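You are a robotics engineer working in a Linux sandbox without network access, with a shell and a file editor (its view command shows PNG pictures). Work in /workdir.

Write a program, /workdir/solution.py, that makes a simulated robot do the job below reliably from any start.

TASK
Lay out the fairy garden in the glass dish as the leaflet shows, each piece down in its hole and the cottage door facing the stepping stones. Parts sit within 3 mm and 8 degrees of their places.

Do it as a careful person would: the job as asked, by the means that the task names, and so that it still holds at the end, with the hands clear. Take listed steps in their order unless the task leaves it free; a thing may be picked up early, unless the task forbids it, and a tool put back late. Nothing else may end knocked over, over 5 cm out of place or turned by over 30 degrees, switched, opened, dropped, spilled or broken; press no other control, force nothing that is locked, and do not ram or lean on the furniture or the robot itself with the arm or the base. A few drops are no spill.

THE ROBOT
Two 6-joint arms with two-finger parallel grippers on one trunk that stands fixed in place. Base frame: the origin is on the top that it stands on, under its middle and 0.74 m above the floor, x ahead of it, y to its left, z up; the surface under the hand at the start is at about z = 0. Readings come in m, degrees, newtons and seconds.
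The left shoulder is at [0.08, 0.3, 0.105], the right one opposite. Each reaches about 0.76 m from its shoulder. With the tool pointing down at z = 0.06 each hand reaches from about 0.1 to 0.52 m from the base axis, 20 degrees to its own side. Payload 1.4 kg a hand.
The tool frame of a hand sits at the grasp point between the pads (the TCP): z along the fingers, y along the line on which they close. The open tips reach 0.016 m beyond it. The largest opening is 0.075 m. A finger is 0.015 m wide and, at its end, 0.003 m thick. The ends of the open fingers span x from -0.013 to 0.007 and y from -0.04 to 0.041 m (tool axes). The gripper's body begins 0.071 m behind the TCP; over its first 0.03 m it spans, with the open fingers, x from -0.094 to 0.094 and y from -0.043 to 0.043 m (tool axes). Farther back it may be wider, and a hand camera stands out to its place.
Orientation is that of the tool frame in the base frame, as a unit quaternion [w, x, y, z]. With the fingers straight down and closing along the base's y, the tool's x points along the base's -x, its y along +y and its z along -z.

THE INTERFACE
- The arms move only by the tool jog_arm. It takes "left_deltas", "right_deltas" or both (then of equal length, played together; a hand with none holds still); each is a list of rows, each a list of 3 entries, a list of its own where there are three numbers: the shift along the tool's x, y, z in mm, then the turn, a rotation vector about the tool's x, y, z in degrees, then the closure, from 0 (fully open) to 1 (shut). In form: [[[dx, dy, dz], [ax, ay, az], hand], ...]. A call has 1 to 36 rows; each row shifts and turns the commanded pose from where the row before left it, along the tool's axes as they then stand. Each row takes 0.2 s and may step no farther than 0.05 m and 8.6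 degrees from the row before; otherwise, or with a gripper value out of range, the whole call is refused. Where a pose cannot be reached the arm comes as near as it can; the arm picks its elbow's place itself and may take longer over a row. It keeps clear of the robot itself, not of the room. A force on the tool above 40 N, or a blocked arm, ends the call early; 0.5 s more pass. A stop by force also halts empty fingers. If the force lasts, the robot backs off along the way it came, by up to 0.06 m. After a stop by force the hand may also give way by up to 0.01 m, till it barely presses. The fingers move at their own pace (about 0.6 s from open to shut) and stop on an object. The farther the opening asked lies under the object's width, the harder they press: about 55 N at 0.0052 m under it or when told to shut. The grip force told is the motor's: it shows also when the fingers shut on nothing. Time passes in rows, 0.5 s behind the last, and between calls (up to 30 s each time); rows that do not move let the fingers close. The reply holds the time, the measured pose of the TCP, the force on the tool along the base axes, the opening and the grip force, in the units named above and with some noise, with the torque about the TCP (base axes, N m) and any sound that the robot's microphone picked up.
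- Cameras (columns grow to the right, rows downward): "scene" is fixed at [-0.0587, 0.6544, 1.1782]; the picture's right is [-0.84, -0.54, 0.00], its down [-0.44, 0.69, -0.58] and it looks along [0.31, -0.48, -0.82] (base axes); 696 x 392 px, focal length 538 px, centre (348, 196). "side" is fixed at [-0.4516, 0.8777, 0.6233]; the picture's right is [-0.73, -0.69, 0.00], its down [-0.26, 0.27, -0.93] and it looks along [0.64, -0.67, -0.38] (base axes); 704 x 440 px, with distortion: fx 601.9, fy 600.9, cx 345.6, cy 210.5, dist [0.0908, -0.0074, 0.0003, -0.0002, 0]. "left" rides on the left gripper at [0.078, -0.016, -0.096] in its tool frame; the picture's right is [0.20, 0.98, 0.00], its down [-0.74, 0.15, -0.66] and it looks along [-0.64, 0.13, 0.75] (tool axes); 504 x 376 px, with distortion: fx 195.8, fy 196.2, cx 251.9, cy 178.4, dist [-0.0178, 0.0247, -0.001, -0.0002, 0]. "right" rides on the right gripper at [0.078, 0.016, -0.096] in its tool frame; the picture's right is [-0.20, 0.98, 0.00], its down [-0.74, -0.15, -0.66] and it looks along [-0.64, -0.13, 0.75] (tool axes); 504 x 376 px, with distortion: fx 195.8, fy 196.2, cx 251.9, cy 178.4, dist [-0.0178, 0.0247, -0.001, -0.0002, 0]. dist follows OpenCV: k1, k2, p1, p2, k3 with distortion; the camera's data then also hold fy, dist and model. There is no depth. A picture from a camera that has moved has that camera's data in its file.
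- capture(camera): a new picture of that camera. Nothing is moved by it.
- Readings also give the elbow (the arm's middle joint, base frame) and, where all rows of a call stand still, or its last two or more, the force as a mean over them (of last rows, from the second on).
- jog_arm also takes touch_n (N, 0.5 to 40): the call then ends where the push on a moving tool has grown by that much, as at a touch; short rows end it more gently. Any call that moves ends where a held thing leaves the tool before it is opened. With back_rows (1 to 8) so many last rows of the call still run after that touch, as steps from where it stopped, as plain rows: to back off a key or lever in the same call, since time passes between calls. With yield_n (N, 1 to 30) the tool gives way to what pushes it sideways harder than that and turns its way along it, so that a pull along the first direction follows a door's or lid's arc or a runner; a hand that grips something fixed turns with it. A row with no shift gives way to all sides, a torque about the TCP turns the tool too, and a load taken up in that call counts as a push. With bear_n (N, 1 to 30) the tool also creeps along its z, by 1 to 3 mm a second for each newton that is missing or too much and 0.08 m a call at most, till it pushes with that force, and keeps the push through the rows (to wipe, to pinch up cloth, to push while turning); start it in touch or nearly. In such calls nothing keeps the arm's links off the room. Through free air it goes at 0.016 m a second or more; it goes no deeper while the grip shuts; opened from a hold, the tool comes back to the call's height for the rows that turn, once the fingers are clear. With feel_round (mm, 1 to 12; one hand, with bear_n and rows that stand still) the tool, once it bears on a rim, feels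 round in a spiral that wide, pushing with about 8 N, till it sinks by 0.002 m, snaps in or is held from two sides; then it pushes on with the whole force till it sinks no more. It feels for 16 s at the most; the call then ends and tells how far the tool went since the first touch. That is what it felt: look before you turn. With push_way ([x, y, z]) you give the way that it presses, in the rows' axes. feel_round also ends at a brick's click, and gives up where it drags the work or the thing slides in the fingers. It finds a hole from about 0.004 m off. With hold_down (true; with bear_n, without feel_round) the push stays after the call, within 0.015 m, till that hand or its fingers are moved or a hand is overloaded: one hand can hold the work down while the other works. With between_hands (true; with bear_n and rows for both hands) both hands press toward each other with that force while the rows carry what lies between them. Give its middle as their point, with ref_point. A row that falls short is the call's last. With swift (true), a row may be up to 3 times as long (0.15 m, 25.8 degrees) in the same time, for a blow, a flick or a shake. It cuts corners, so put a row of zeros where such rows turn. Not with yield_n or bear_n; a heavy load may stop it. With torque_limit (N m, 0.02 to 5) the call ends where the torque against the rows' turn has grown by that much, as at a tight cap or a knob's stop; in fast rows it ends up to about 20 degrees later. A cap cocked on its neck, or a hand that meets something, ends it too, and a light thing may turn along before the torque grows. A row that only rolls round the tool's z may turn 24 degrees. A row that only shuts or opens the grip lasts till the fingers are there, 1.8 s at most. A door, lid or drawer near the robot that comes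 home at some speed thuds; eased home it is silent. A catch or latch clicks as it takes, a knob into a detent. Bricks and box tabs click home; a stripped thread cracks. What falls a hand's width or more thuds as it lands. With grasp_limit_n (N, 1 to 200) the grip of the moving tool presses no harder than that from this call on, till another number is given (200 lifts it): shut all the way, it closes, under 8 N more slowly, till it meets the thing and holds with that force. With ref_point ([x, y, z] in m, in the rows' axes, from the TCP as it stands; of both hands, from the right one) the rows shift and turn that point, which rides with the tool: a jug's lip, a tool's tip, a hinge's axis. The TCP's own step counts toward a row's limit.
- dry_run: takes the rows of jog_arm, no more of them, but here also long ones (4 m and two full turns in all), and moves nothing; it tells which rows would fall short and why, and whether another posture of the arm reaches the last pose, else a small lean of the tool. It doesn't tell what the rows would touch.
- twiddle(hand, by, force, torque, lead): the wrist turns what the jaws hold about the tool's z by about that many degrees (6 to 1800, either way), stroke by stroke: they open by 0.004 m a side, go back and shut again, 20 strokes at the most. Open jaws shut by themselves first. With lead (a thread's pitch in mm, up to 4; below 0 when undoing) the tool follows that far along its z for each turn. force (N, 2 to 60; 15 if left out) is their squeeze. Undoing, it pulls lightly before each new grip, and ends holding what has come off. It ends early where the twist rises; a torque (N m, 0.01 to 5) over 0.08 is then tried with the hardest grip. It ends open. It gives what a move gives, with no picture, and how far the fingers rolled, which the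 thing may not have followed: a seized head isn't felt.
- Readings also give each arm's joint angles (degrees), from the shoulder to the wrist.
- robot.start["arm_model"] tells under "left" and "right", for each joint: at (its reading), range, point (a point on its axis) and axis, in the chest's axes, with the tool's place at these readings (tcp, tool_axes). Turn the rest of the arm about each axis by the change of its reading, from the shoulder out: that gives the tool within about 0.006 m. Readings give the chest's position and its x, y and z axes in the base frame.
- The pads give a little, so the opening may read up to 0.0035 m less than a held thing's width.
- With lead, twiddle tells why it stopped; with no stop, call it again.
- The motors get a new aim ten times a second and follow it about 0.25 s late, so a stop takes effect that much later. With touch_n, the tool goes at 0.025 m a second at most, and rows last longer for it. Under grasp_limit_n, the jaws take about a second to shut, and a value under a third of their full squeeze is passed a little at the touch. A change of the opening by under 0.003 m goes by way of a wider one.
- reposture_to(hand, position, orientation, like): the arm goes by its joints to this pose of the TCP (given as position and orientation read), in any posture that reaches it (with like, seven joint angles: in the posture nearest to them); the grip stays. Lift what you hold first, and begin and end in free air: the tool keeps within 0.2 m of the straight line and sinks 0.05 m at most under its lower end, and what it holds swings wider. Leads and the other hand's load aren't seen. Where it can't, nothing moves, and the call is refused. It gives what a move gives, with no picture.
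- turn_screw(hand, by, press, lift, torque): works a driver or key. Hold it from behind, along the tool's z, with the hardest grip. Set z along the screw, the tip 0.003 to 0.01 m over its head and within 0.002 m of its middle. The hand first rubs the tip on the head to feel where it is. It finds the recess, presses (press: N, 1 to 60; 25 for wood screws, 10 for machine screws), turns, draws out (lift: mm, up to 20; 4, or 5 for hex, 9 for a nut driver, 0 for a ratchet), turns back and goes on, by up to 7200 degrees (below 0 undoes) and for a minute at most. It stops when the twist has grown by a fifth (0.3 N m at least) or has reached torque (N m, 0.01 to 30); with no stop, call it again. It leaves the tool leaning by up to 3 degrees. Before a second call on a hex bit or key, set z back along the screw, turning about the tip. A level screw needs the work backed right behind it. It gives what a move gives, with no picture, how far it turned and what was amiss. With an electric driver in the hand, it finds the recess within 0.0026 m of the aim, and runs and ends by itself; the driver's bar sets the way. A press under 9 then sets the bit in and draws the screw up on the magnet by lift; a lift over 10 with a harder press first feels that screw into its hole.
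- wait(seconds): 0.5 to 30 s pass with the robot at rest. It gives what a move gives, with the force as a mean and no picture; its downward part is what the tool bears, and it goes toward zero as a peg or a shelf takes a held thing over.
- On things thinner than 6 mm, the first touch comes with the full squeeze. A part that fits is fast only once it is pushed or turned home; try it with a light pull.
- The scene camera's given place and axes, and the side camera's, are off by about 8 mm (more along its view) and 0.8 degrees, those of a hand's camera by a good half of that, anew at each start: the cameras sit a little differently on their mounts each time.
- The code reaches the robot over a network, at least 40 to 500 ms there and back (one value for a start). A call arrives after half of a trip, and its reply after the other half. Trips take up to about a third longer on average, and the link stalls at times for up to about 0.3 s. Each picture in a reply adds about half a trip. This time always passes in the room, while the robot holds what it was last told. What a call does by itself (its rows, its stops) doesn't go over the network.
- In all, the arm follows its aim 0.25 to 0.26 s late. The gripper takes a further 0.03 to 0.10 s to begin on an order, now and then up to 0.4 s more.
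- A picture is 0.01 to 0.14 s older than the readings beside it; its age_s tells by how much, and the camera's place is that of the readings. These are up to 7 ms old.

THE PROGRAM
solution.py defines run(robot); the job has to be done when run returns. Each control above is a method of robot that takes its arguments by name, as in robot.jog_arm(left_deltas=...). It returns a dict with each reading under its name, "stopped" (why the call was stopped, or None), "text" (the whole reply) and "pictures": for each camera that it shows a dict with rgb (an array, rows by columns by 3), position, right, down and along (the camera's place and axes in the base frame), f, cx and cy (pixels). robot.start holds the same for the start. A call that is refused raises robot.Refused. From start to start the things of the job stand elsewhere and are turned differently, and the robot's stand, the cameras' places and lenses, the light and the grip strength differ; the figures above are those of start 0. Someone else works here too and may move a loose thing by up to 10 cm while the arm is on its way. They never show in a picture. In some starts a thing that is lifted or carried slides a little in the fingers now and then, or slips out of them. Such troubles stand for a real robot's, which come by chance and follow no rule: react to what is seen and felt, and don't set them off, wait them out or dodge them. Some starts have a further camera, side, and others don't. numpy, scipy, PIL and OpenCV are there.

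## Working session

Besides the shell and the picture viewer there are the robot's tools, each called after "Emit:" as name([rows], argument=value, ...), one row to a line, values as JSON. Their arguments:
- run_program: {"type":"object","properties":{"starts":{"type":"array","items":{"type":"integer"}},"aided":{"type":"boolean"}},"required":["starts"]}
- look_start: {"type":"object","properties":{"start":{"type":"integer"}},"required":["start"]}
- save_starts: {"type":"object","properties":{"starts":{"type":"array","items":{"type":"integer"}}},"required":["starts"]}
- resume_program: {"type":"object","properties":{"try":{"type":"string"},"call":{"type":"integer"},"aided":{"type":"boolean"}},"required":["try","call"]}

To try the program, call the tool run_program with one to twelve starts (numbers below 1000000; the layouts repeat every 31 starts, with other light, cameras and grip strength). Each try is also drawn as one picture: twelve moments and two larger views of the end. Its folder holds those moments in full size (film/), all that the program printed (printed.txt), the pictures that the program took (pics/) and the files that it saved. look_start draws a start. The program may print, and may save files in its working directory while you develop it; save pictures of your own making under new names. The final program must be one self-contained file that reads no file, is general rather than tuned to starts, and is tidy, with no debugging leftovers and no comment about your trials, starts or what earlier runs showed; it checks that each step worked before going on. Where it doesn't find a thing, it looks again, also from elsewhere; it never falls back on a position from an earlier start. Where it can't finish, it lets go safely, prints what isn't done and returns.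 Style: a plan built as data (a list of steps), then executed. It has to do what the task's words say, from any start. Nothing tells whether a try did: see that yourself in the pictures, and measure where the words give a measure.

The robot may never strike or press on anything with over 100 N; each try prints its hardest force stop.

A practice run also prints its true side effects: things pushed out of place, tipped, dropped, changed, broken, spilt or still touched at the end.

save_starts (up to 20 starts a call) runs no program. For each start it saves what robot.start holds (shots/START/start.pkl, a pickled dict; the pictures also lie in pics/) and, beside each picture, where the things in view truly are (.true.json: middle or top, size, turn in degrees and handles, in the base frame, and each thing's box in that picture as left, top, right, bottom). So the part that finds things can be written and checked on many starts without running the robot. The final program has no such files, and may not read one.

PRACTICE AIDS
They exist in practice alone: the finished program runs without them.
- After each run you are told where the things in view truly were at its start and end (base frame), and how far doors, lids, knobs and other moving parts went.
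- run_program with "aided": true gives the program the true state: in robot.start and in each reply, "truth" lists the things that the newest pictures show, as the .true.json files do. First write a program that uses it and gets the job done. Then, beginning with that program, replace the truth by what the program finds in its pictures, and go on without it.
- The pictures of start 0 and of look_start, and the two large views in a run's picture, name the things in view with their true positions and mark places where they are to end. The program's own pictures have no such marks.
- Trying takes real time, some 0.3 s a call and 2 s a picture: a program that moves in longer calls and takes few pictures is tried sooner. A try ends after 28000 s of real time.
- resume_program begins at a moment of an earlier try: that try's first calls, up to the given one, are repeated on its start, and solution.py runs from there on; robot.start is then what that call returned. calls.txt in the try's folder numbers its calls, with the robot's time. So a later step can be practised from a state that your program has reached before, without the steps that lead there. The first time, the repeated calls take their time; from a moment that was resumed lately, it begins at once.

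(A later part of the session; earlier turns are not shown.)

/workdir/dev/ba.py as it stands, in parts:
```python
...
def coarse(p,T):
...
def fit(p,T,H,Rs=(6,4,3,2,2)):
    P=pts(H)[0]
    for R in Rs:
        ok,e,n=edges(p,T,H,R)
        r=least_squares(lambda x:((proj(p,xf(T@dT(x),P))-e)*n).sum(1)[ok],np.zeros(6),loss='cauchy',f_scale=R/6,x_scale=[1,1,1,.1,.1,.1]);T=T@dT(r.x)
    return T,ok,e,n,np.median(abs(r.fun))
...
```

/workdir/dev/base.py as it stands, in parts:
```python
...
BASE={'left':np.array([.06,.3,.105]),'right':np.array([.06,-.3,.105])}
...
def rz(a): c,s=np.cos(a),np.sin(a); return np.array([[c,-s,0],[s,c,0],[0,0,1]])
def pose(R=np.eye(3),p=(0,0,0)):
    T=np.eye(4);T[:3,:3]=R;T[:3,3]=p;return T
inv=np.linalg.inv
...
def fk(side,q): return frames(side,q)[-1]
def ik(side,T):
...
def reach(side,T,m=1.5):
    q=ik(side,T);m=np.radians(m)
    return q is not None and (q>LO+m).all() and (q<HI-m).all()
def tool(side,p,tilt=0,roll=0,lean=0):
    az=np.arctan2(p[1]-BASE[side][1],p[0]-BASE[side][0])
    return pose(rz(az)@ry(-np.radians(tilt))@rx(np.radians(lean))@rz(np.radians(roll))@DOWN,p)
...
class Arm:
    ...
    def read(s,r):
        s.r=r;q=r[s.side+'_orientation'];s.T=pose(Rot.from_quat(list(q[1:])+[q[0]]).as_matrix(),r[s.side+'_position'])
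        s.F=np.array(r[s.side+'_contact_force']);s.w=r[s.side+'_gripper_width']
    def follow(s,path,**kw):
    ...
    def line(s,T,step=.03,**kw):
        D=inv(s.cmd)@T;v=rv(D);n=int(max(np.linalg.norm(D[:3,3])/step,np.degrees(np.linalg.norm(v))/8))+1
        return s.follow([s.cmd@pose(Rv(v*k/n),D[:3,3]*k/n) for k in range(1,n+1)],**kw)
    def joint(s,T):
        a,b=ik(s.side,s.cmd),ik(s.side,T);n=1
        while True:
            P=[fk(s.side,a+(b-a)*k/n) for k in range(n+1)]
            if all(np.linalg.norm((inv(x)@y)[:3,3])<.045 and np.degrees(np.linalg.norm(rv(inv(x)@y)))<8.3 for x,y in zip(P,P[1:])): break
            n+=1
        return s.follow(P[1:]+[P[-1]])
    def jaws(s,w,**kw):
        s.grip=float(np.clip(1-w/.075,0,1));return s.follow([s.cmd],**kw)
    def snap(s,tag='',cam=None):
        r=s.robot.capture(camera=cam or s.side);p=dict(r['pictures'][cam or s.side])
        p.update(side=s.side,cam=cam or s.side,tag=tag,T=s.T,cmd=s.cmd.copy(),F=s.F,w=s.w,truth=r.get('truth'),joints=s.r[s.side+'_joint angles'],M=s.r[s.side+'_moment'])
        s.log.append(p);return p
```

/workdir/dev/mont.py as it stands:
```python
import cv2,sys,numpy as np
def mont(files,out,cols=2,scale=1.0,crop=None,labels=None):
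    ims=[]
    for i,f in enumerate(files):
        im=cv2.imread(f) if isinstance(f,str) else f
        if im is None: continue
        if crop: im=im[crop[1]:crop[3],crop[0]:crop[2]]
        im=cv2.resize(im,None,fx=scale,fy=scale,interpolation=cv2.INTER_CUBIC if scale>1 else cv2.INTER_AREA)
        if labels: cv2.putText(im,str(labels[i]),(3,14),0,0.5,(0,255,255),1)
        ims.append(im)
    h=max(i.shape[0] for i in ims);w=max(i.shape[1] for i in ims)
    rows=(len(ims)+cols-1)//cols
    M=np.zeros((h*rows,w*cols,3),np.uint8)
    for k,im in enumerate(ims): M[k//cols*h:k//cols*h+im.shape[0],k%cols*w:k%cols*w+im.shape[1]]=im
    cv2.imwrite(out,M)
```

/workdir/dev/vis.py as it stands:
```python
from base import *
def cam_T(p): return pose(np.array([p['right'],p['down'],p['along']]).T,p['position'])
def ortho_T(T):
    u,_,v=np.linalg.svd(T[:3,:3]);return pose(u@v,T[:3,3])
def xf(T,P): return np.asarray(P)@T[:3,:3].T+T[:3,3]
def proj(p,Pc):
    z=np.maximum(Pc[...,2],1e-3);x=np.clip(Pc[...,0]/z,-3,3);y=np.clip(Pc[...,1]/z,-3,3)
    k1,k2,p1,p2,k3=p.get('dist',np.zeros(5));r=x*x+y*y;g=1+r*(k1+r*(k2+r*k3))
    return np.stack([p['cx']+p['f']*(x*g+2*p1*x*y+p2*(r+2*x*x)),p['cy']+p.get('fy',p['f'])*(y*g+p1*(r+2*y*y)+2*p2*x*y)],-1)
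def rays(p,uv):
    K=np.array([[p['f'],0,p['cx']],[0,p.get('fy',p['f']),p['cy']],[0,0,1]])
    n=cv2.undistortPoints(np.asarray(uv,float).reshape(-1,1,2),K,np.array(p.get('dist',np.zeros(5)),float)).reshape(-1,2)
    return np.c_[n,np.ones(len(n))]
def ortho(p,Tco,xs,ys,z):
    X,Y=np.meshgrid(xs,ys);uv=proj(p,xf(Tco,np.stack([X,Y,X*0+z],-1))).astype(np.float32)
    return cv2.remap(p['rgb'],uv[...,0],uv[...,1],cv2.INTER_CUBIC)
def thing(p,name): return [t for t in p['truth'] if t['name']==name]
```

View /workdir/tmp/a.png

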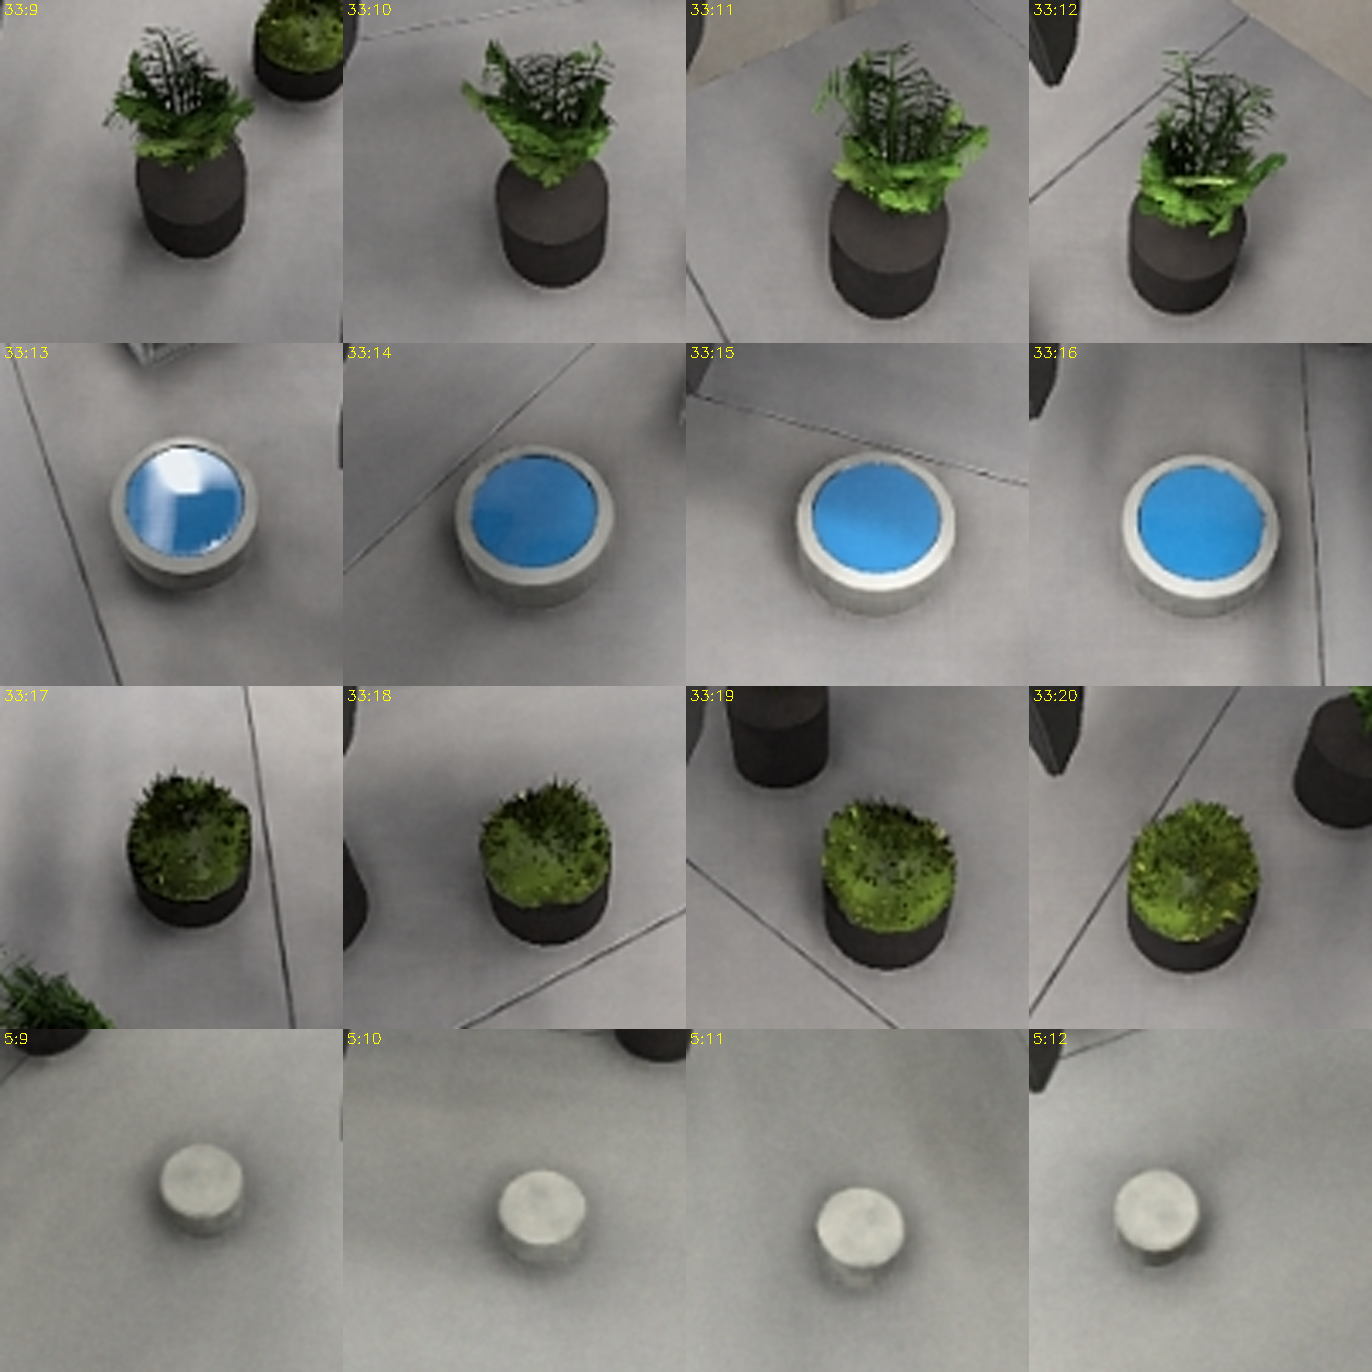

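View /workdir/tmp/b.png

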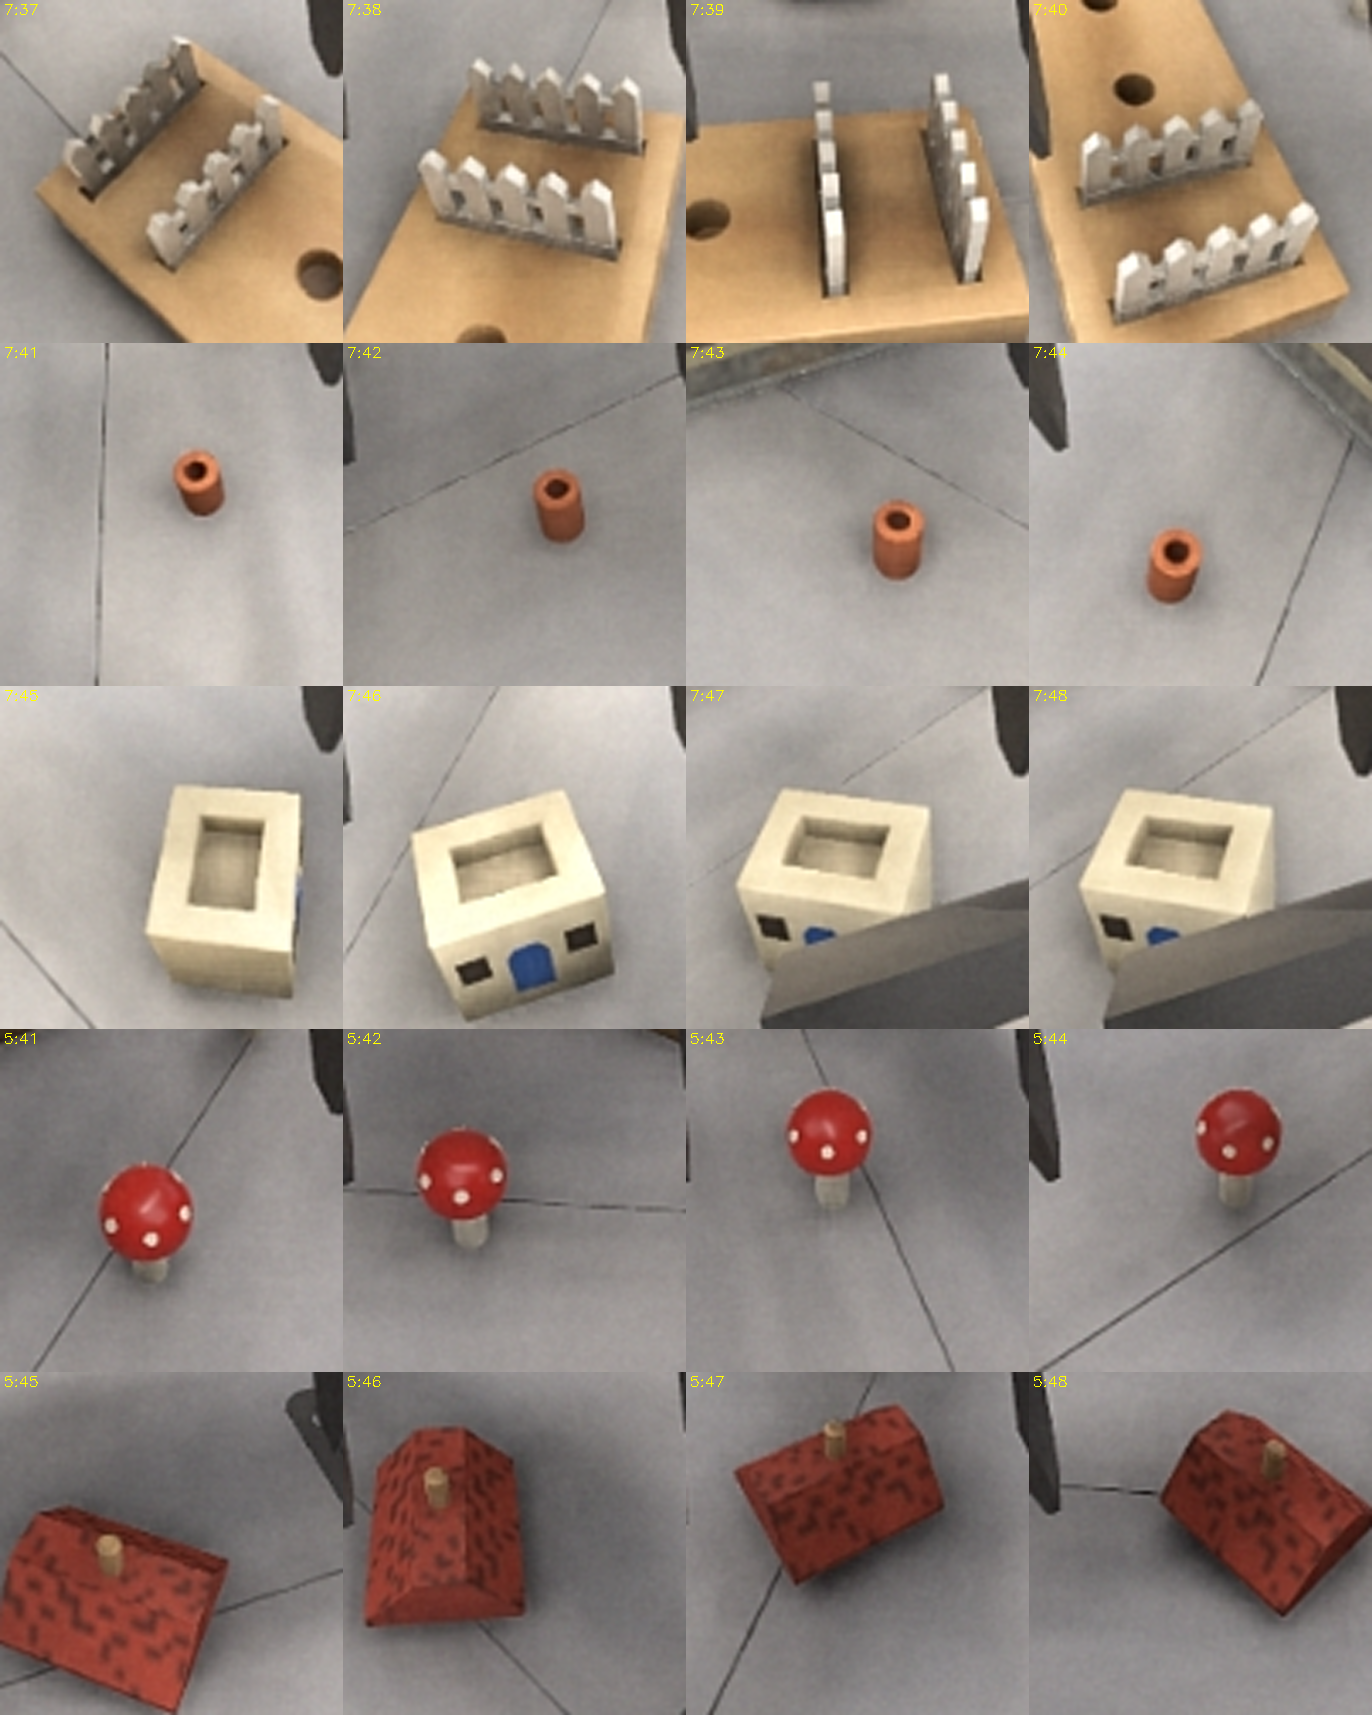

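```bash
cd /workdir; cat runs/005_start7/out.txt | cut -c1-300| head -5; python3 -c "
import sys;sys.path.insert(0,'dev')
from mont import *
import pickle
L=pickle.load(open('runs/005_start33/log.pkl','rb'))
G=[p for p in L if p['tag']=='grip']
mont([p['rgb'][::-1,::-1,::-1].copy() for p in G[0::2]+G[7:8]],'tmp/a.png',3,1,labels=range(10))
"
```

```text
(no output)
```

View /workdir/tmp/a.png

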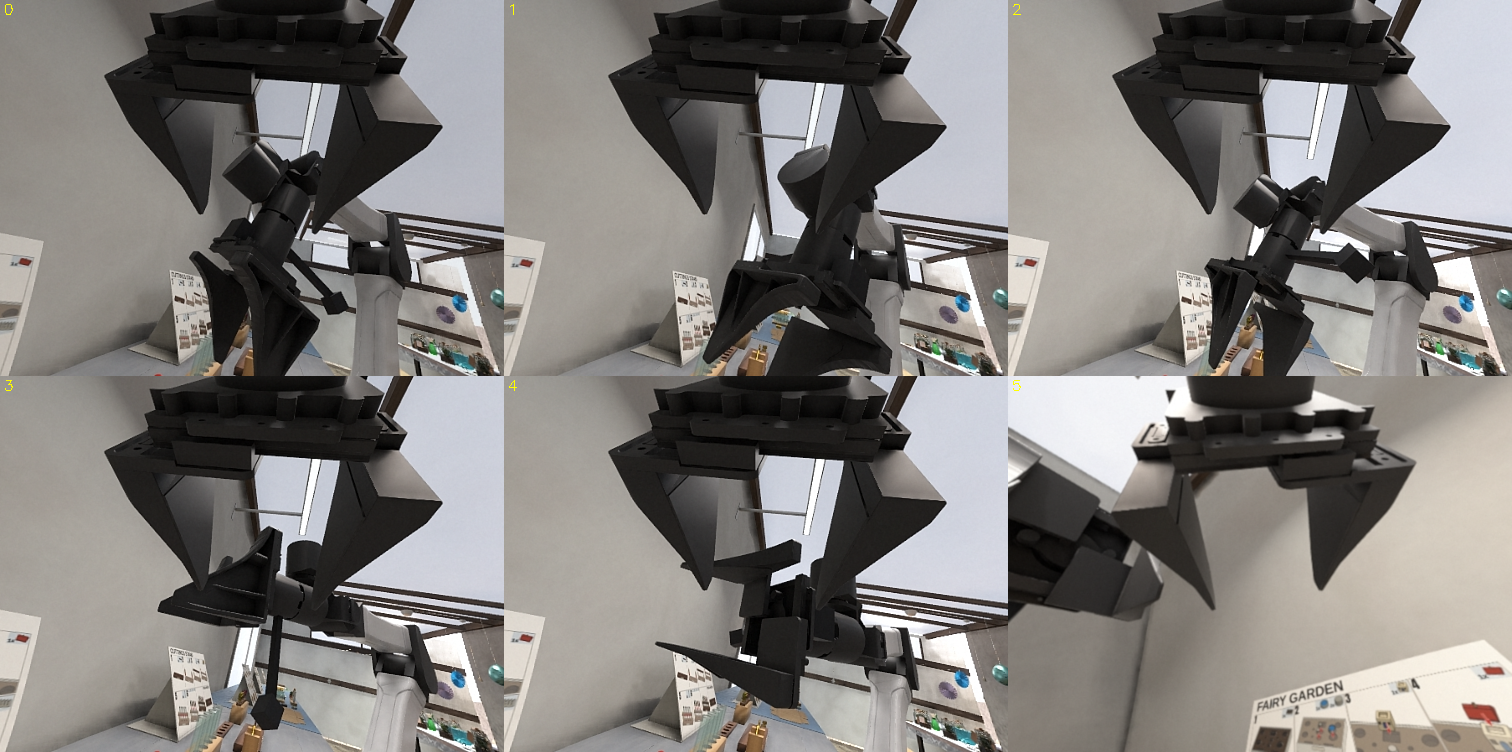

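```bash
cd /workdir; python3 -c "
import sys;sys.path.insert(0,'dev')
from mont import *
from vis import *
L=pickle.load(open('runs/005_start33/log.pkl','rb'))
G=[p for p in L if p['tag']=='grip'][0::2]
o=[]
def br(im): return (255*np.clip(im/130.,0,1)**.7).astype(np.uint8)[:,:,::-1].copy()
for p,M,d in ((G[3],np.array([[1,0,0],[0,0,1],[0,1,0]]).T,.0375),(G[4],np.array([[0,1,0],[0,0,1],[1,0,0]]).T,-.012)):
    T=inv(cam_T(p))@p['other'];print(inv(T)[:3,3])
    xs=np.arange(-.11,.11,.0004);ys=np.arange(-.16,.04,.0004)
    im=br(ortho(p,T@pose(M),xs,ys,d))
    for k in range(-100,101,20):
        cv2.putText(im,str(k),(int((k+110)/.4)-8,495),0,.35,(0,0,255))
        for m in range(-160,41,20): cv2.circle(im,(int((k+110)/.4),int((m+160)/.4)),1,(0,0,255),-1);cv2.putText(im,str(m),(0,int((m+160)/.4)),0,.35,(0,0,255))
    o.append(im)
o.append(cv2.resize(br(L[9]['rgb'][125:330,50:260]),None,fx=2.5,fy=2.44,interpolation=cv2.INTER_CUBIC))
o.append(cv2.resize(br(L[9]['rgb'][125:330,220:430]),None,fx=2.5,fy=2.44,interpolation=cv2.INTER_CUBIC))
mont(o,'tmp/a.png',2,1)
"
```

```text
[0.0352 0.204  0.0502]
[-0.204   0.0346  0.0491]
```

View /workdir/tmp/a.png

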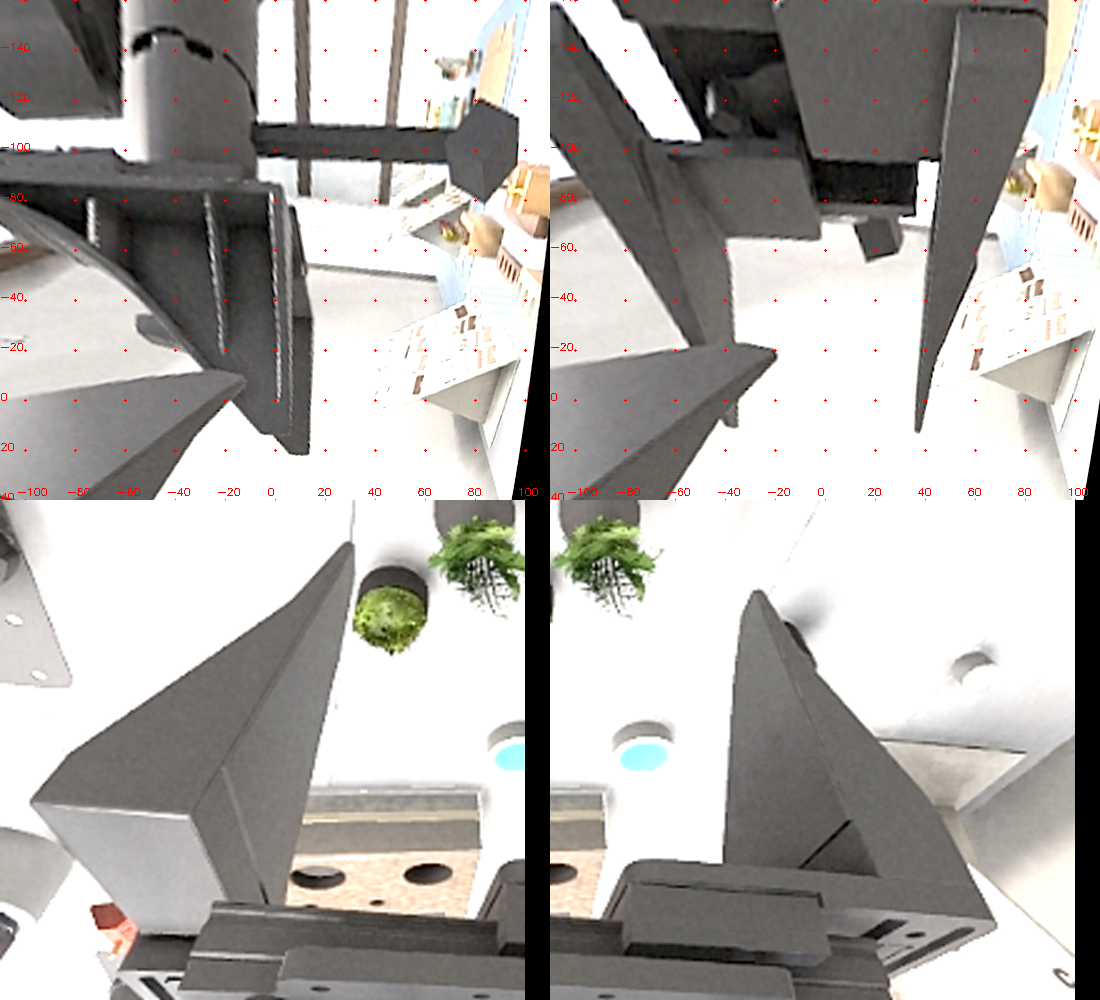

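```bash
cd /workdir; cat > solution.py <<'E'
import sys; sys.path.insert(0,'/workdir/dev')
from base import *
def run(robot):
    log=[]
    sys.stdout=open('out.txt','w',buffering=1)
    h='left';a=Arm(robot,h);a.log=log
    a.joint(tool(h,BASE[h]+[.2,0,.1],25))
    D=pose(rz(np.radians(-83)),[.275,-.015,.052])
    p=(D@[-.03,-.012,0,1])[:3]
    a.joint(tool(h,p+[0,0,.12],20));a.joint(tool(h,p+[0,0,.06],5))
    q=ik(h,a.cmd);sg=np.array([1,1,-1,1,1,1])
    for d in [1]*12+[-1]*18+[1]*14:
        q=q+d*sg*np.radians(.15);a.follow([fk(h,q)]);a.snap('dish')
    a.jaws(0.004);a.line(tool(h,p+[0,0,.035],5))
    def show(): print(a.cmd[:3,3]*1000,a.T[:3,3]*1000,a.F,a.r['time'])
    for i in range(18):
        a.follow([pose(p=(0,0,-.002))@a.cmd]);show()
        if i%2: a.snap('touch')
    for i in range(6):
        a.follow([pose(p=(0,0,.006))@a.cmd]);show()
    r=a.line(pose(p=(0,0,-.04))@a.cmd,step=.003,touch_n=5);print(r['text']);show()
    for i in range(3): a.follow([a.cmd]);show()
    for i in range(3):
        a.follow([pose(p=(0,0,.006))@a.cmd]);show()
    pickle.dump(log,open('log.pkl','wb'))
E
```

```text
(no output)
```

Emit:
run_program(starts=[33], aided=true)

```text
start 33: the program ran to its end; ended at 80 s after 133 calls; force stops 0; side effects: none; picture: runs/006_start33/film.png
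truly, at the start (base frame, m): planting dish middle [0.275, -0.015, 0.028], turned -83.0 degrees; stepping stone middle [0.559, 0.302, 0.008], turned -120.0 degrees; stepping stone middle [0.435, -0.044, 0.008], turned 176.0 degrees; toy pond middle [0.359, 0.191, 0.008], turned 169.0 degrees; moss plug middle [0.259, 0.303, 0.018], turned 130.0 degrees; toy cottage middle [0.193, -0.45, 0.021], turned 100.0 degrees; button fern middle [0.286, 0.369, 0.041], turned 177.0 degrees; button fern middle [0.411, 0.296, 0.041], turned 151.0 degrees; red toadstool middle [0.574, -0.326, 0.023], turned -133.0 degrees; red toadstool middle [0.468, -0.458, 0.023], turned -177.0 degrees; yellow toadstool middle [0.217, -0.314, 0.023], turned -165.0 degrees; picket fence middle [0.405, -0.33, 0.03], turned 0.0 degrees; picket fence middle [0.405, -0.365, 0.03], turned 0.0 degrees; cottage roof middle [0.079, -0.091, 0.021], turned 100.0 degrees; chimney pot middle [0.282, -0.304, 0.01], turned 131.0 degrees; ornament holder middle [0.405, -0.28, 0.01], turned -90.0 degrees
truly, at the end (base frame, m): planting dish middle [0.275, -0.015, 0.028], turned -83.0 degrees; stepping stone middle [0.559, 0.302, 0.008], turned -120.0 degrees; stepping stone middle [0.435, -0.044, 0.008], turned 176.0 degrees; toy pond middle [0.359, 0.191, 0.008], turned 169.0 degrees; moss plug middle [0.259, 0.303, 0.018], turned 130.0 degrees; toy cottage middle [0.193, -0.45, 0.021], turned 100.0 degrees; button fern middle [0.286, 0.369, 0.041], turned 177.0 degrees; button fern middle [0.411, 0.296, 0.041], turned 151.0 degrees; red toadstool middle [0.574, -0.326, 0.023], turned -133.0 degrees; red toadstool middle [0.468, -0.458, 0.023], turned -177.0 degrees; yellow toadstool middle [0.217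, -0.314, 0.023], turned -165.0 degrees; picket fence middle [0.405, -0.33, 0.03], turned 0.0 degrees; picket fence middle [0.405, -0.365, 0.03], turned 0.0 degrees; cottage roof middle [0.079, -0.091, 0.021], turned 100.0 degrees; chimney pot middle [0.282, -0.304, 0.01], turned 131.0 degrees; ornament holder middle [0.405, -0.28, 0.01], turned -90.0 degrees
```

```bash
cd /workdir; R=$(ls -d runs/*_start33|tail -1); grep -v -e right_ -e chest $R/out.txt | cut -c1-200; cd dev; cat > fr.py <<'E'
from ba import *
H=[[-95,52,18.3],[95,52,18.3],[-48,14,6.1],[48,18,6.1],[-46,-36,6.1],[4,0,13.35],[-3,-40,13.35],[-96,-26,19.35],[78,-25,23.35],[0,50,23.1,19.1],[-62,-75,27,3.05],[58,-75,27,3.05]]
MT=ortho_T(np.array([[0.2022, -0.73864, -0.64306, 0.07807], [0.97934, 0.15254, 0.13272, -0.01592], [6e-05, -0.65661, 0.75423, -0.09661], [0.0, 0.0, 0.0, 1.0]]))
D=pose(rz(np.radians(-83)),[.275,-.015,.052]);T=None;o=[]
for p in pickle.load(open('/workdir/'+sys.argv[1]+'/log.pkl','rb')):
    C=ortho_T(cam_T(p))
    T=coarse(p,inv(C)@D) if T is None else inv(C)@C0@T
    T=fit(p,T,H)[0];C0=C
    if p['tag']=='dish': o.append(np.degrees(np.r_[ik('left',p['cmd']),ik('left',C@inv(MT)),ik('left',D@inv(T)@inv(MT))]))
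    else: print(((C@inv(MT))[:3,3]*1000).round(1),((D@inv(T)@inv(MT)-C@inv(MT))[:3,3]*1000).round(1))
o=np.array(o);im=np.full((600,1200,3),255,np.uint8)
for j in range(6):
    m=o[:,j].mean()
    for y,c in ((o[:,j]-m,(0,0,0)),(o[:,6+j]-m,(255,0,0)),(o[:,12+j]-(o[:,12+j]-o[:,6+j]).mean()-m,(0,0,255))):
        cv2.polylines(im,[np.c_[np.arange(len(y))*9+j%3*400,150+j//3*300-y*100].astype(np.int32)],False,c,1,cv2.LINE_AA)
cv2.imwrite('/workdir/tmp/a.png',im)
E
python3 fr.py $R
```

```text
[259.4334  13.314   85.    ] [260.1  15.9  84.7] [-0.6  0.3  0.3] 52.1
[259.4334  13.314   83.    ] [260.3  15.3  83.3] [ 0.9 -0.1  0.3] 53.0
[259.4334  13.314   81.    ] [259.8  15.7  80.7] [-0.3  1.3 -0.2] 54.0
[259.4334  13.314   79.    ] [259.7  15.1  79.7] [ 1.2 -0.7  0.3] 54.8
[259.4334  13.314   77.    ] [259.8  14.7  78. ] [ 1.4 -1.2  1. ] 55.8
[259.4334  13.314   75.    ] [259.8  14.6  76.2] [ 1.7 -1.1  1.1] 56.6
[259.4334  13.314   73.    ] [259.4  14.9  74.2] [ 2.  -0.8  1.3] 57.6
[259.4334  13.314   71.    ] [259.7  14.4  74.1] [ 0.7 -0.4  0.1] 58.4
[259.4334  13.314   69.    ] [259.4  14.6  71.9] [ 0.9 -0.5  0.1] 59.4
[259.4334  13.314   67.    ] [259.8  14.6  69.8] [ 1.3 -0.1  1.8] 60.2
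[259.4334  13.314   65.    ] [259.6  14.6  68.1] [-0.5  1.6  0.7] 61.2
[259.4334  13.314   63.    ] [259.6  14.4  67.6] [ 1.  -0.3  3.8] 62.0
[259.4334  13.314   61.    ] [259.6  14.4  67.6] [ 1.5 -1.5  4.1] 63.0
[259.4334  13.314   59.    ] [259.2  14.5  67.6] [ 2.1 -1.9  6.3] 63.8
[259.4334  13.314   57.    ] [259.2  14.5  67.6] [ 2.6 -2.4  7. ] 64.8
[259.4334  13.314   55.    ] [259.2  14.4  67.4] [ 3.1 -3.1  9. ] 65.6
[259.4334  13.314   53.    ] [259.1  14.6  67.5] [ 3.1 -3.3  8.9] 66.6
[259.4334  13.314   51.    ] [259.   14.6  67.2] [ 1.  -0.3  9.9] 67.6
[259.4334  13.314   57.    ] [259.   14.7  67.5] [-0.3  0.7  5.4] 68.6
[259.4334  13.314   63.    ] [259.1  14.8  67.7] [-1.1  3.6  0.6] 69.5
[259.4334  13.314   69.    ] [259.5  14.7  71.1] [-2.2  3.3 -0.9] 70.3
[259.4334  13.314   75.    ] [259.9  14.2  76.5] [-1.3  3.1 -1.3] 71.1
[259.4334  13.314   81.    ] [258.8  15.2  80.4] [-2.   2.  -1.1] 71.9
[259.4334  13.314   87.    ] [259.   14.8  85.6] [-1.3  2.9 -1.5] 72.7
STOP stopped in row 11 (left hand): the force on the tool changed by as much as was asked; the commanded pose now lies on the row's line, as far along as the tool got
time: 75.5
left_position: [0.26, 0.0153, 0.0689]
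left_orientation: [0.038, 0.463, 0.885, -0.023]
left_contact_force: [-0.5, -1.5, 0.6]
left_moment: [0.07, 0.04, 0.01]
left_gripper_width: 0.0036
left_gripper_force: 0.1
left_joint angles: [54.8, 22.5, 0.0, 89.7, 62.8, 89.7, -0.3]
left_elbow: [0.1301, 0.2011, 0.349]
left joints allow a turn about the tool's z of: [120.0, -120.0]
stopped in row 11 (left hand): the force on the tool changed by as much as was asked; the commanded pose now lies on the row's line, as far along as the tool got
[260.   15.3  68.9] [260.   15.3  68.9] [-0.5 -1.5  0.6] 75.5
[260.   15.3  68.9] [258.9  14.6  69. ] [-0.8  1.1 -0.6] 76.3
[260.   15.3  68.9] [258.9  14.6  69. ] [-1.   1.1  0.1] 77.2
[260.   15.3  68.9] [258.9  14.6  69. ] [0.4 1.2 0.1] 78.0
[260.   15.3  74.9] [259.1  14.9  70.9] [-1.6  2.7  0. ] 78.8
[260.   15.3  80.9] [259.3  14.6  76.5] [-2.   1.6 -2.3] 79.6
[260.   15.3  86.9] [260.4  14.4  82.4] [-1.1  1.  -1.8] 80.5
[260.1  14.6  83.5] [ 0.1 -2.2  1.4]
[259.8  14.4  80.2] [ 0.1 -2.1  0.6]
[259.8  13.9  76.2] [ 0.1 -1.7  1.6]
[260.   13.8  74.4] [-0.  -1.9  1.5]
[259.4  13.7  70.2] [ 0.4 -1.7  1.4]
[259.4  13.8  68. ] [ 0.3 -1.8  1.5]
[259.4  13.7  68. ] [ 0.2 -1.7  1.5]
[259.3  13.7  67.8] [ 0.4 -1.7  1.7]
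[259.5  13.8  67.3] [-0.  -1.6  2.2]
```

View /workdir/tmp/a.png

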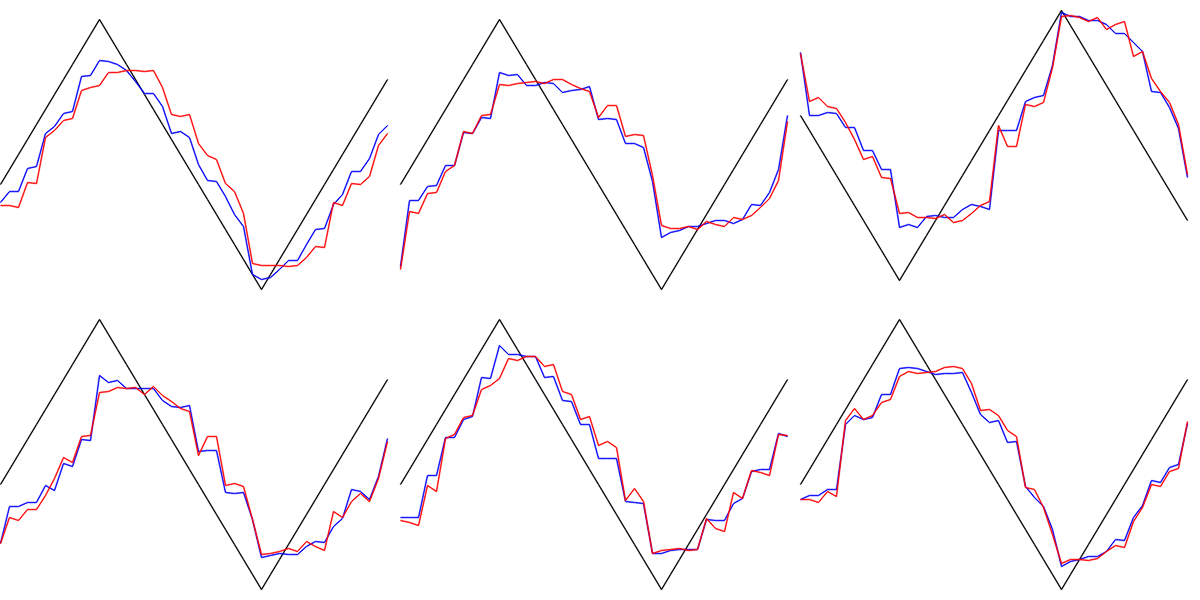

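```bash
cd /workdir; cat > solution.py <<'E'
import sys; sys.path.insert(0,'/workdir/dev')
from base import *
def run(robot):
    sys.stdout=open('out.txt','w',buffering=1)
    rng=np.random.default_rng(0)
    h='right';a=Arm(robot,h)
    T=tool(h,BASE[h]+[.2,0,.1],25);q=Rot.from_matrix(T[:3,:3]).as_quat()
    a.read(robot.reposture_to(hand=h,position=T[:3,3].tolist(),orientation=[q[3],q[0],q[1],q[2]]));a.cmd=T
    tip=lambda T:(T@[0,0,.025,1])[:3]
    up=lambda T,d:pose(p=(0,0,d))@T
    def J(q): return np.array([(tip(fk(h,q+1e-5*e))-tip(fk(h,q)))/1e-5 for e in np.eye(6)]).T
    def trim(G,js,band,tol=.0004):
        seq=[]
        for k in range(12):
            q=ik(h,a.T);e=(tip(G)-tip(a.T))[:2];seq.append(round(np.linalg.norm(e)*1000,1))
            if np.linalg.norm(e)<tol: break
            d=np.zeros(6);j=J(q);d[js]=np.linalg.solve(j[:2,js],e)
            d[np.linalg.norm(j[:2]*d,axis=0)<.00025]=0
            s=np.sign(d);lag=ik(h,a.cmd)-q
            a.follow([fk(h,q+.8*d+s*np.maximum(s*lag,np.radians(band)))])
        return [float(x) for x in seq]
    n=0
    while n<14:
        az=rng.uniform(-.3,.8);r=rng.uniform(.18,.48)
        G=tool(h,BASE[h]+[r*np.cos(az),r*np.sin(az),0],max(0,(r-.36)*140)+rng.uniform(0,5),rng.uniform(-60,60))
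        if not reach(h,up(G,.02),2): continue
        n+=1;print('r',round(r,2))
        for mode in 'AB':
            a.joint(up(G,.02));a.line(G)
            print(mode,trim(G,[3,4],.25 if mode=='A' else .4),end=' ');p0=tip(a.T);q=ik(h,a.T)
            if mode=='A':
                s=np.sign(ik(h,up(a.T,-.003))-q)*[0,0,1,1,0,0];T0=fk(h,q+s*np.radians(.4))
                for d in(.003,.006): a.follow([up(T0,-d)]);print(((tip(a.T)-p0)*1000).round(1),end='')
            else:
                j=J(q)[:,1]
                for d in(.003,.006):
                    a.follow([fk(h,q+np.eye(6)[1]*(np.radians(.4)-d/j[2]))]);e=tip(a.T)-p0;e[:2]-=j[:2]/j[2]*e[2];print((e*1000).round(1),end='')
            print()
        C=G.copy();print('C',end=' ')
        for k in range(4):
            q=ik(h,up(C,.008))+np.radians([1.1,0,0,0,1.6,0]);a.follow([fk(h,q)]*2+[C]);e=tip(G)-tip(a.T);print((e*1000).round(1),end='');C[:3,3]+=e
        print()
E
```

```text
(no output)
```

Emit:
run_program(starts=[16], aided=true)

```text
start 16: the program ran to its end; ended at 336 s after 356 calls; force stops 0; side effects: none; picture: runs/007_start16/film.png
truly, at the start (base frame, m): planting dish middle [0.316, -0.006, 0.028], turned -91.0 degrees; stepping stone middle [0.238, 0.3, 0.008], turned 79.0 degrees; stepping stone middle [0.503, 0.277, 0.008], turned -144.0 degrees; toy pond middle [0.322, 0.187, 0.008], turned 72.0 degrees; moss plug middle [0.318, 0.254, 0.018], turned 83.0 degrees; toy cottage middle [0.142, -0.092, 0.021], turned -83.0 degrees; button fern middle [0.399, 0.297, 0.041], turned 32.0 degrees; button fern middle [0.195, 0.193, 0.041], turned 114.0 degrees; red toadstool middle [0.406, 0.226, 0.023], turned -127.0 degrees; red toadstool middle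 [0.194, -0.19, 0.023], turned -62.0 degrees; yellow toadstool middle [0.3, -0.344, 0.023], turned -177.0 degrees; picket fence middle [0.421, -0.335, 0.03], turned 3.0 degrees; picket fence middle [0.423, -0.37, 0.03], turned 3.0 degrees; cottage roof middle [0.206, -0.347, 0.021], turned 117.0 degrees; chimney pot middle [0.151, -0.422, 0.01], turned -79.0 degrees; ornament holder middle [0.418, -0.285, 0.01], turned -87.0 degrees
truly, at the end (base frame, m): planting dish middle [0.316, -0.006, 0.028], turned -91.0 degrees; stepping stone middle [0.238, 0.3, 0.008], turned 79.0 degrees; stepping stone middle [0.503, 0.277, 0.008], turned -144.0 degrees; toy pond middle [0.322, 0.187, 0.008], turned 72.0 degrees; moss plug middle [0.318, 0.254, 0.018], turned 83.0 degrees; toy cottage middle [0.142, -0.092, 0.021], turned -83.0 degrees; button fern middle [0.399, 0.297, 0.041], turned 32.0 degrees; button fern middle [0.195, 0.193, 0.041], turned 114.0 degrees; red toadstool middle [0.406, 0.226, 0.023], turned -127.0 degrees; red toadstool middle [0.194, -0.19, 0.023], turned -62.0 degrees; yellow toadstool middle [0.3, -0.344, 0.023], turned -177.0 degrees; picket fence middle [0.421, -0.335, 0.03], turned 3.0 degrees; picket fence middle [0.423, -0.37, 0.03], turned 3.0 degrees; cottage roof middle [0.206, -0.347, 0.021], turned 117.0 degrees; chimney pot middle [0.151, -0.422, 0.01], turned -79.0 degrees; ornament holder middle [0.418, -0.285, 0.01], turned -87.0 degrees
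```

```bash
cd /workdir; R=$(ls -d runs/*|tail -1); cat $R/out.txt | tr -s ' ' | tr -d ','
```

```text
r 0.26
A [2.1 1.2 0.7 0.2] [-0.5 0.2 -0.8][ 0.3 0.4 -3.5]
B [1.2 1.6 1.2 0.8 0.7 0.7 1.8 0.5 1.1 0.8 1.2 0.4] [-0.1 0.1 -3.5][-0.4 -0. -6.6]
C [ 0.4 0.3 -0.7][-1.2 -0.9 -1.1][ 1.4 -0.1 0.7][-0.7 -0.4 -1.4]
r 0.45
A [1.3 2.8 0.6 0.6 0.8 1.4 0.6 0.6 0.7 1.0 1.4 1.3] [-1.1 -1.1 -7.5][-1.1 -0.8 -9.7]
B [3.9 1.4 1.0 2.1 0.9 0.6 1.7 1.0 1.1 0.8 0.5 0.3] [ 0.3 -0.3 -0.6][ 0.1 -0.2 -2.1]
C [0.6 0.3 4.4][ 1.4 -1.3 -3.9][0.2 0.5 2. ][-1.5 0.1 -4.7]
r 0.46
A [1.1 0.2] [ 0.9 -0.3 -0.3][ 2.4 -0.1 -1.4]
B [2.1 1.0 0.9 0.8 1.5 0.4] [ 0.2 0.1 -0.7][-0.7 1.1 -2.3]
C [ 3.2 -2.2 3.8][ -3.5 1.2 -11.7][-1.6 0.9 4.2][ 2.5 -0. 6.2]
r 0.19
A [0.6 1.4 1.0 1.3 0.5 0.2] [-0.7 -0.6 -1.9][-0.9 -0.9 -4.8]
B [1.0 0.5 1.2 0.0] [ 0. -0. -3.5][-0. 0.8 -6.4]
C [ 0.6 0. -1.2][-1.9 -0.4 -1. ][0.1 0. 0.2][ 1.3 -0.1 0. ]
r 0.34
A [0.6 1.2 0.8 0.7 0.9 0.6 0.9 0.6 0.3] [-0.4 -0.8 -3.5][-1. -0.6 -6.3]
B [1.6 1.0 0.5 1.0 1.6 0.7 0.2] [-0.2 -0. -1.4][-0.7 -0.9 -6.1]
C [-0.7 -1.2 -1.5][1.3 0.3 3.5][-0.4 0.8 -0.8][-0.7 -0.5 -2.3]
r 0.22
A [0.7 1.6 1.3 0.5 0.5 0.6 0.4] [-1.2 -0.2 -2.3][-0.5 -0. -4.4]
B [0.6 0.7 1.9 1.2 0.8 1.2 0.6 0.9 0.1] [-1. -0.2 -2.8][-1.2 -0.1 -5.6]
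C [ 0.8 -0.6 1.6][-2.2 0.9 -2.6][0.2 0.7 1. ][ 0.3 0.4 -1.4]
r 0.3
A [2.8 0.5 0.2] [ 1. 0.9 -0.6][-0.6 -0.1 -4. ]
B [1.2 0.2] [-0.2 0.5 -3.2][-0.5 -0.2 -6.4]
C [-0.1 -0.6 2.3][-1.5 -0.5 -1. ][ 2.3 0.6 -0.4][-1.6 -1.2 -4.6]
r 0.38
A [1.3 0.8 1.4 0.8 1.2 0.6 0.9 0.1] [ 0.1 0.3 -3.5][ 0.3 0. -4.8]
B [1.7 1.5 1.5 0.5 1.0 0.8 0.8 0.4 0.8 0.2] [-0.9 -0.6 -1.8][-0.4 1.2 -3.1]
C [ 0.1 -1.5 -0.2][ 1.3 -0.7 1.7][-1. -1. -1.][-0.2 0.1 -0.1]
r 0.4
A [2.5 0.9 1.0 0.7 0.7 0.2] [-1.5 0.7 -5.9][-2.1 1.1 -8.7]
B [1.5 1.4 0.6 0.4] [-0.1 1. -0.7][-0.8 1.2 -4.6]
C [ 0.2 -1.2 -2.8][-0.3 -1.5 1.6][ 0.7 -1.1 0.4][-0.4 2. -1.9]
r 0.45
A [1.2 0.8 0.6 1.8 1.0 1.2 0.7 0.7 1.0 0.5 1.0 0.6] [ 0.5 0.4 -0.6][-0.4 0.3 -6.5]
B [2.0 1.0 0.2] [-1.1 0.4 -0.6][-0.8 0.1 -4.2]
C [-0. -1.5 6. ][ 0.3 -1. -0.5][-0.1 0.6 -0.7][ 0.3 -0.5 -0.2]
r 0.28
A [1.2 0.8 1.3 0.1] [ 0.6 -0.1 -1.7][ 0.8 -0.1 -4.5]
B [1.0 1.4 0.9 0.4 0.5 0.3] [-0.8 0.5 -2.9][-0.6 0.7 -6.7]
C [-0.7 -2. 0. ][1.5 0.3 0.7][0.6 0.3 0.3][-1. -0. -1.7]
r 0.45
A [1.2 1.3 1.7 0.8 1.7 1.3 1.3 1.0 0.8 0.7 1.3 0.5] [ 0.7 0.4 -1.4][-0. 0.4 -5.3]
B [0.8 3.8 1.7 1.7 1.1 0.6 2.2 1.3 0.7 1.2 0.7 0.7] [ 0.4 1.2 -1.5][-0. 1.6 -5. ]
C [ 0.4 -1.7 7.9][-0.7 -1. -4.5][2.3 0.8 5.1][ -0.3 1.2 -10.2]
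r 0.43
A [2.9 1.6 1.6 1.1 2.1 0.7 0.6 0.7 0.4 1.4 1.5 1.2] [ 0.7 -0. -1.7][-0.4 -0. -4.5]
B [2.5 2.2 2.1 1.0 0.4 0.4 0.7 0.4 0.6 1.1 0.5 0.1] [ 0.2 -0.1 -0.8][ 0. -0.4 -3.8]
C [ 0.2 -2.1 7.4][-1.3 -1.6 -6.3][ 1.8 -0.4 3.8][-1.6 1.8 -4. ]
r 0.2
A [0.6 1.1 0.2] [ 0.4 0.5 -2.1][-1.1 -0.9 -5.3]
B [2.4 0.4 0.8 0.6 0.8 0.7 0.4 0.9 0.8 0.3] [ 0.2 -0.3 -2.7][-0.7 -0.4 -5.7]
C [-0.4 0.2 -0.9][-1.5 -0.1 -1. ][0.5 0.7 1.7][-0.8 -1.7 -1.4]
```

```bash
cd /workdir; python3 - <<'E'
s=open('solution.py').read()
s=s[:s.index("    def trim(")]+'''    rec=[]
    def trim(G,js,tol=.0004):
        seq=[];extra=np.zeros(6);last=np.zeros(6)
        for k in range(14):
            q=ik(h,a.T);e=(tip(G)-tip(a.T))[:2];seq.append(round(np.linalg.norm(e)*1000,1))
            if np.linalg.norm(e)<tol and k: break
            d=np.zeros(6);j=J(q);d[js]=np.linalg.solve(j[:2,js],e)
            d[np.linalg.norm(j[:2]*d,axis=0)<.00025]=0
            s=np.sign(d);extra=np.where(s==last,extra+.07,0);last=s
            u=.8*d+s*np.radians(.25+extra);p0=tip(a.T)
            a.follow([fk(h,q+u),fk(h,q+u),fk(h,q+.5*d)])
            if k: rec.append(np.r_[u[js],np.linalg.solve(j[:2,js],(tip(a.T)-p0)[:2])])
        return [float(x) for x in seq]
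    n=0
    while n<22:
        az=rng.uniform(-.3,.8);r=rng.uniform(.18,.48)
        G=tool(h,BASE[h]+[r*np.cos(az),r*np.sin(az),0],max(0,(r-.36)*140)+rng.uniform(0,5),rng.uniform(-60,60))
        if not reach(h,up(G,.02),2): continue
        n+=1;print('r',round(r,2),end=' ')
        a.joint(up(G,.02));a.line(G)
        print(trim(G,[3,4]),end=' ');p0=tip(a.T);q=ik(h,a.T)
        a.follow([a.cmd]*2);print(((tip(a.T)-p0)*1000).round(1),end='');p0=tip(a.T);q=ik(h,a.T)
        j=J(q)[:,1]
        for d in(.004,):
            a.follow([fk(h,q+np.eye(6)[1]*(np.radians(.5)-d/j[2])*k/4) for k in range(1,5)]);e=tip(a.T)-p0;e[:2]-=j[:2]/j[2]*e[2];print((e*1000).round(1),np.degrees(ik(h,a.T)-q).round(1),end='')
        print()
    np.save('rec.npy',rec)
'''
open('solution.py','w').write(s)
E
```

```text
(no output)
```

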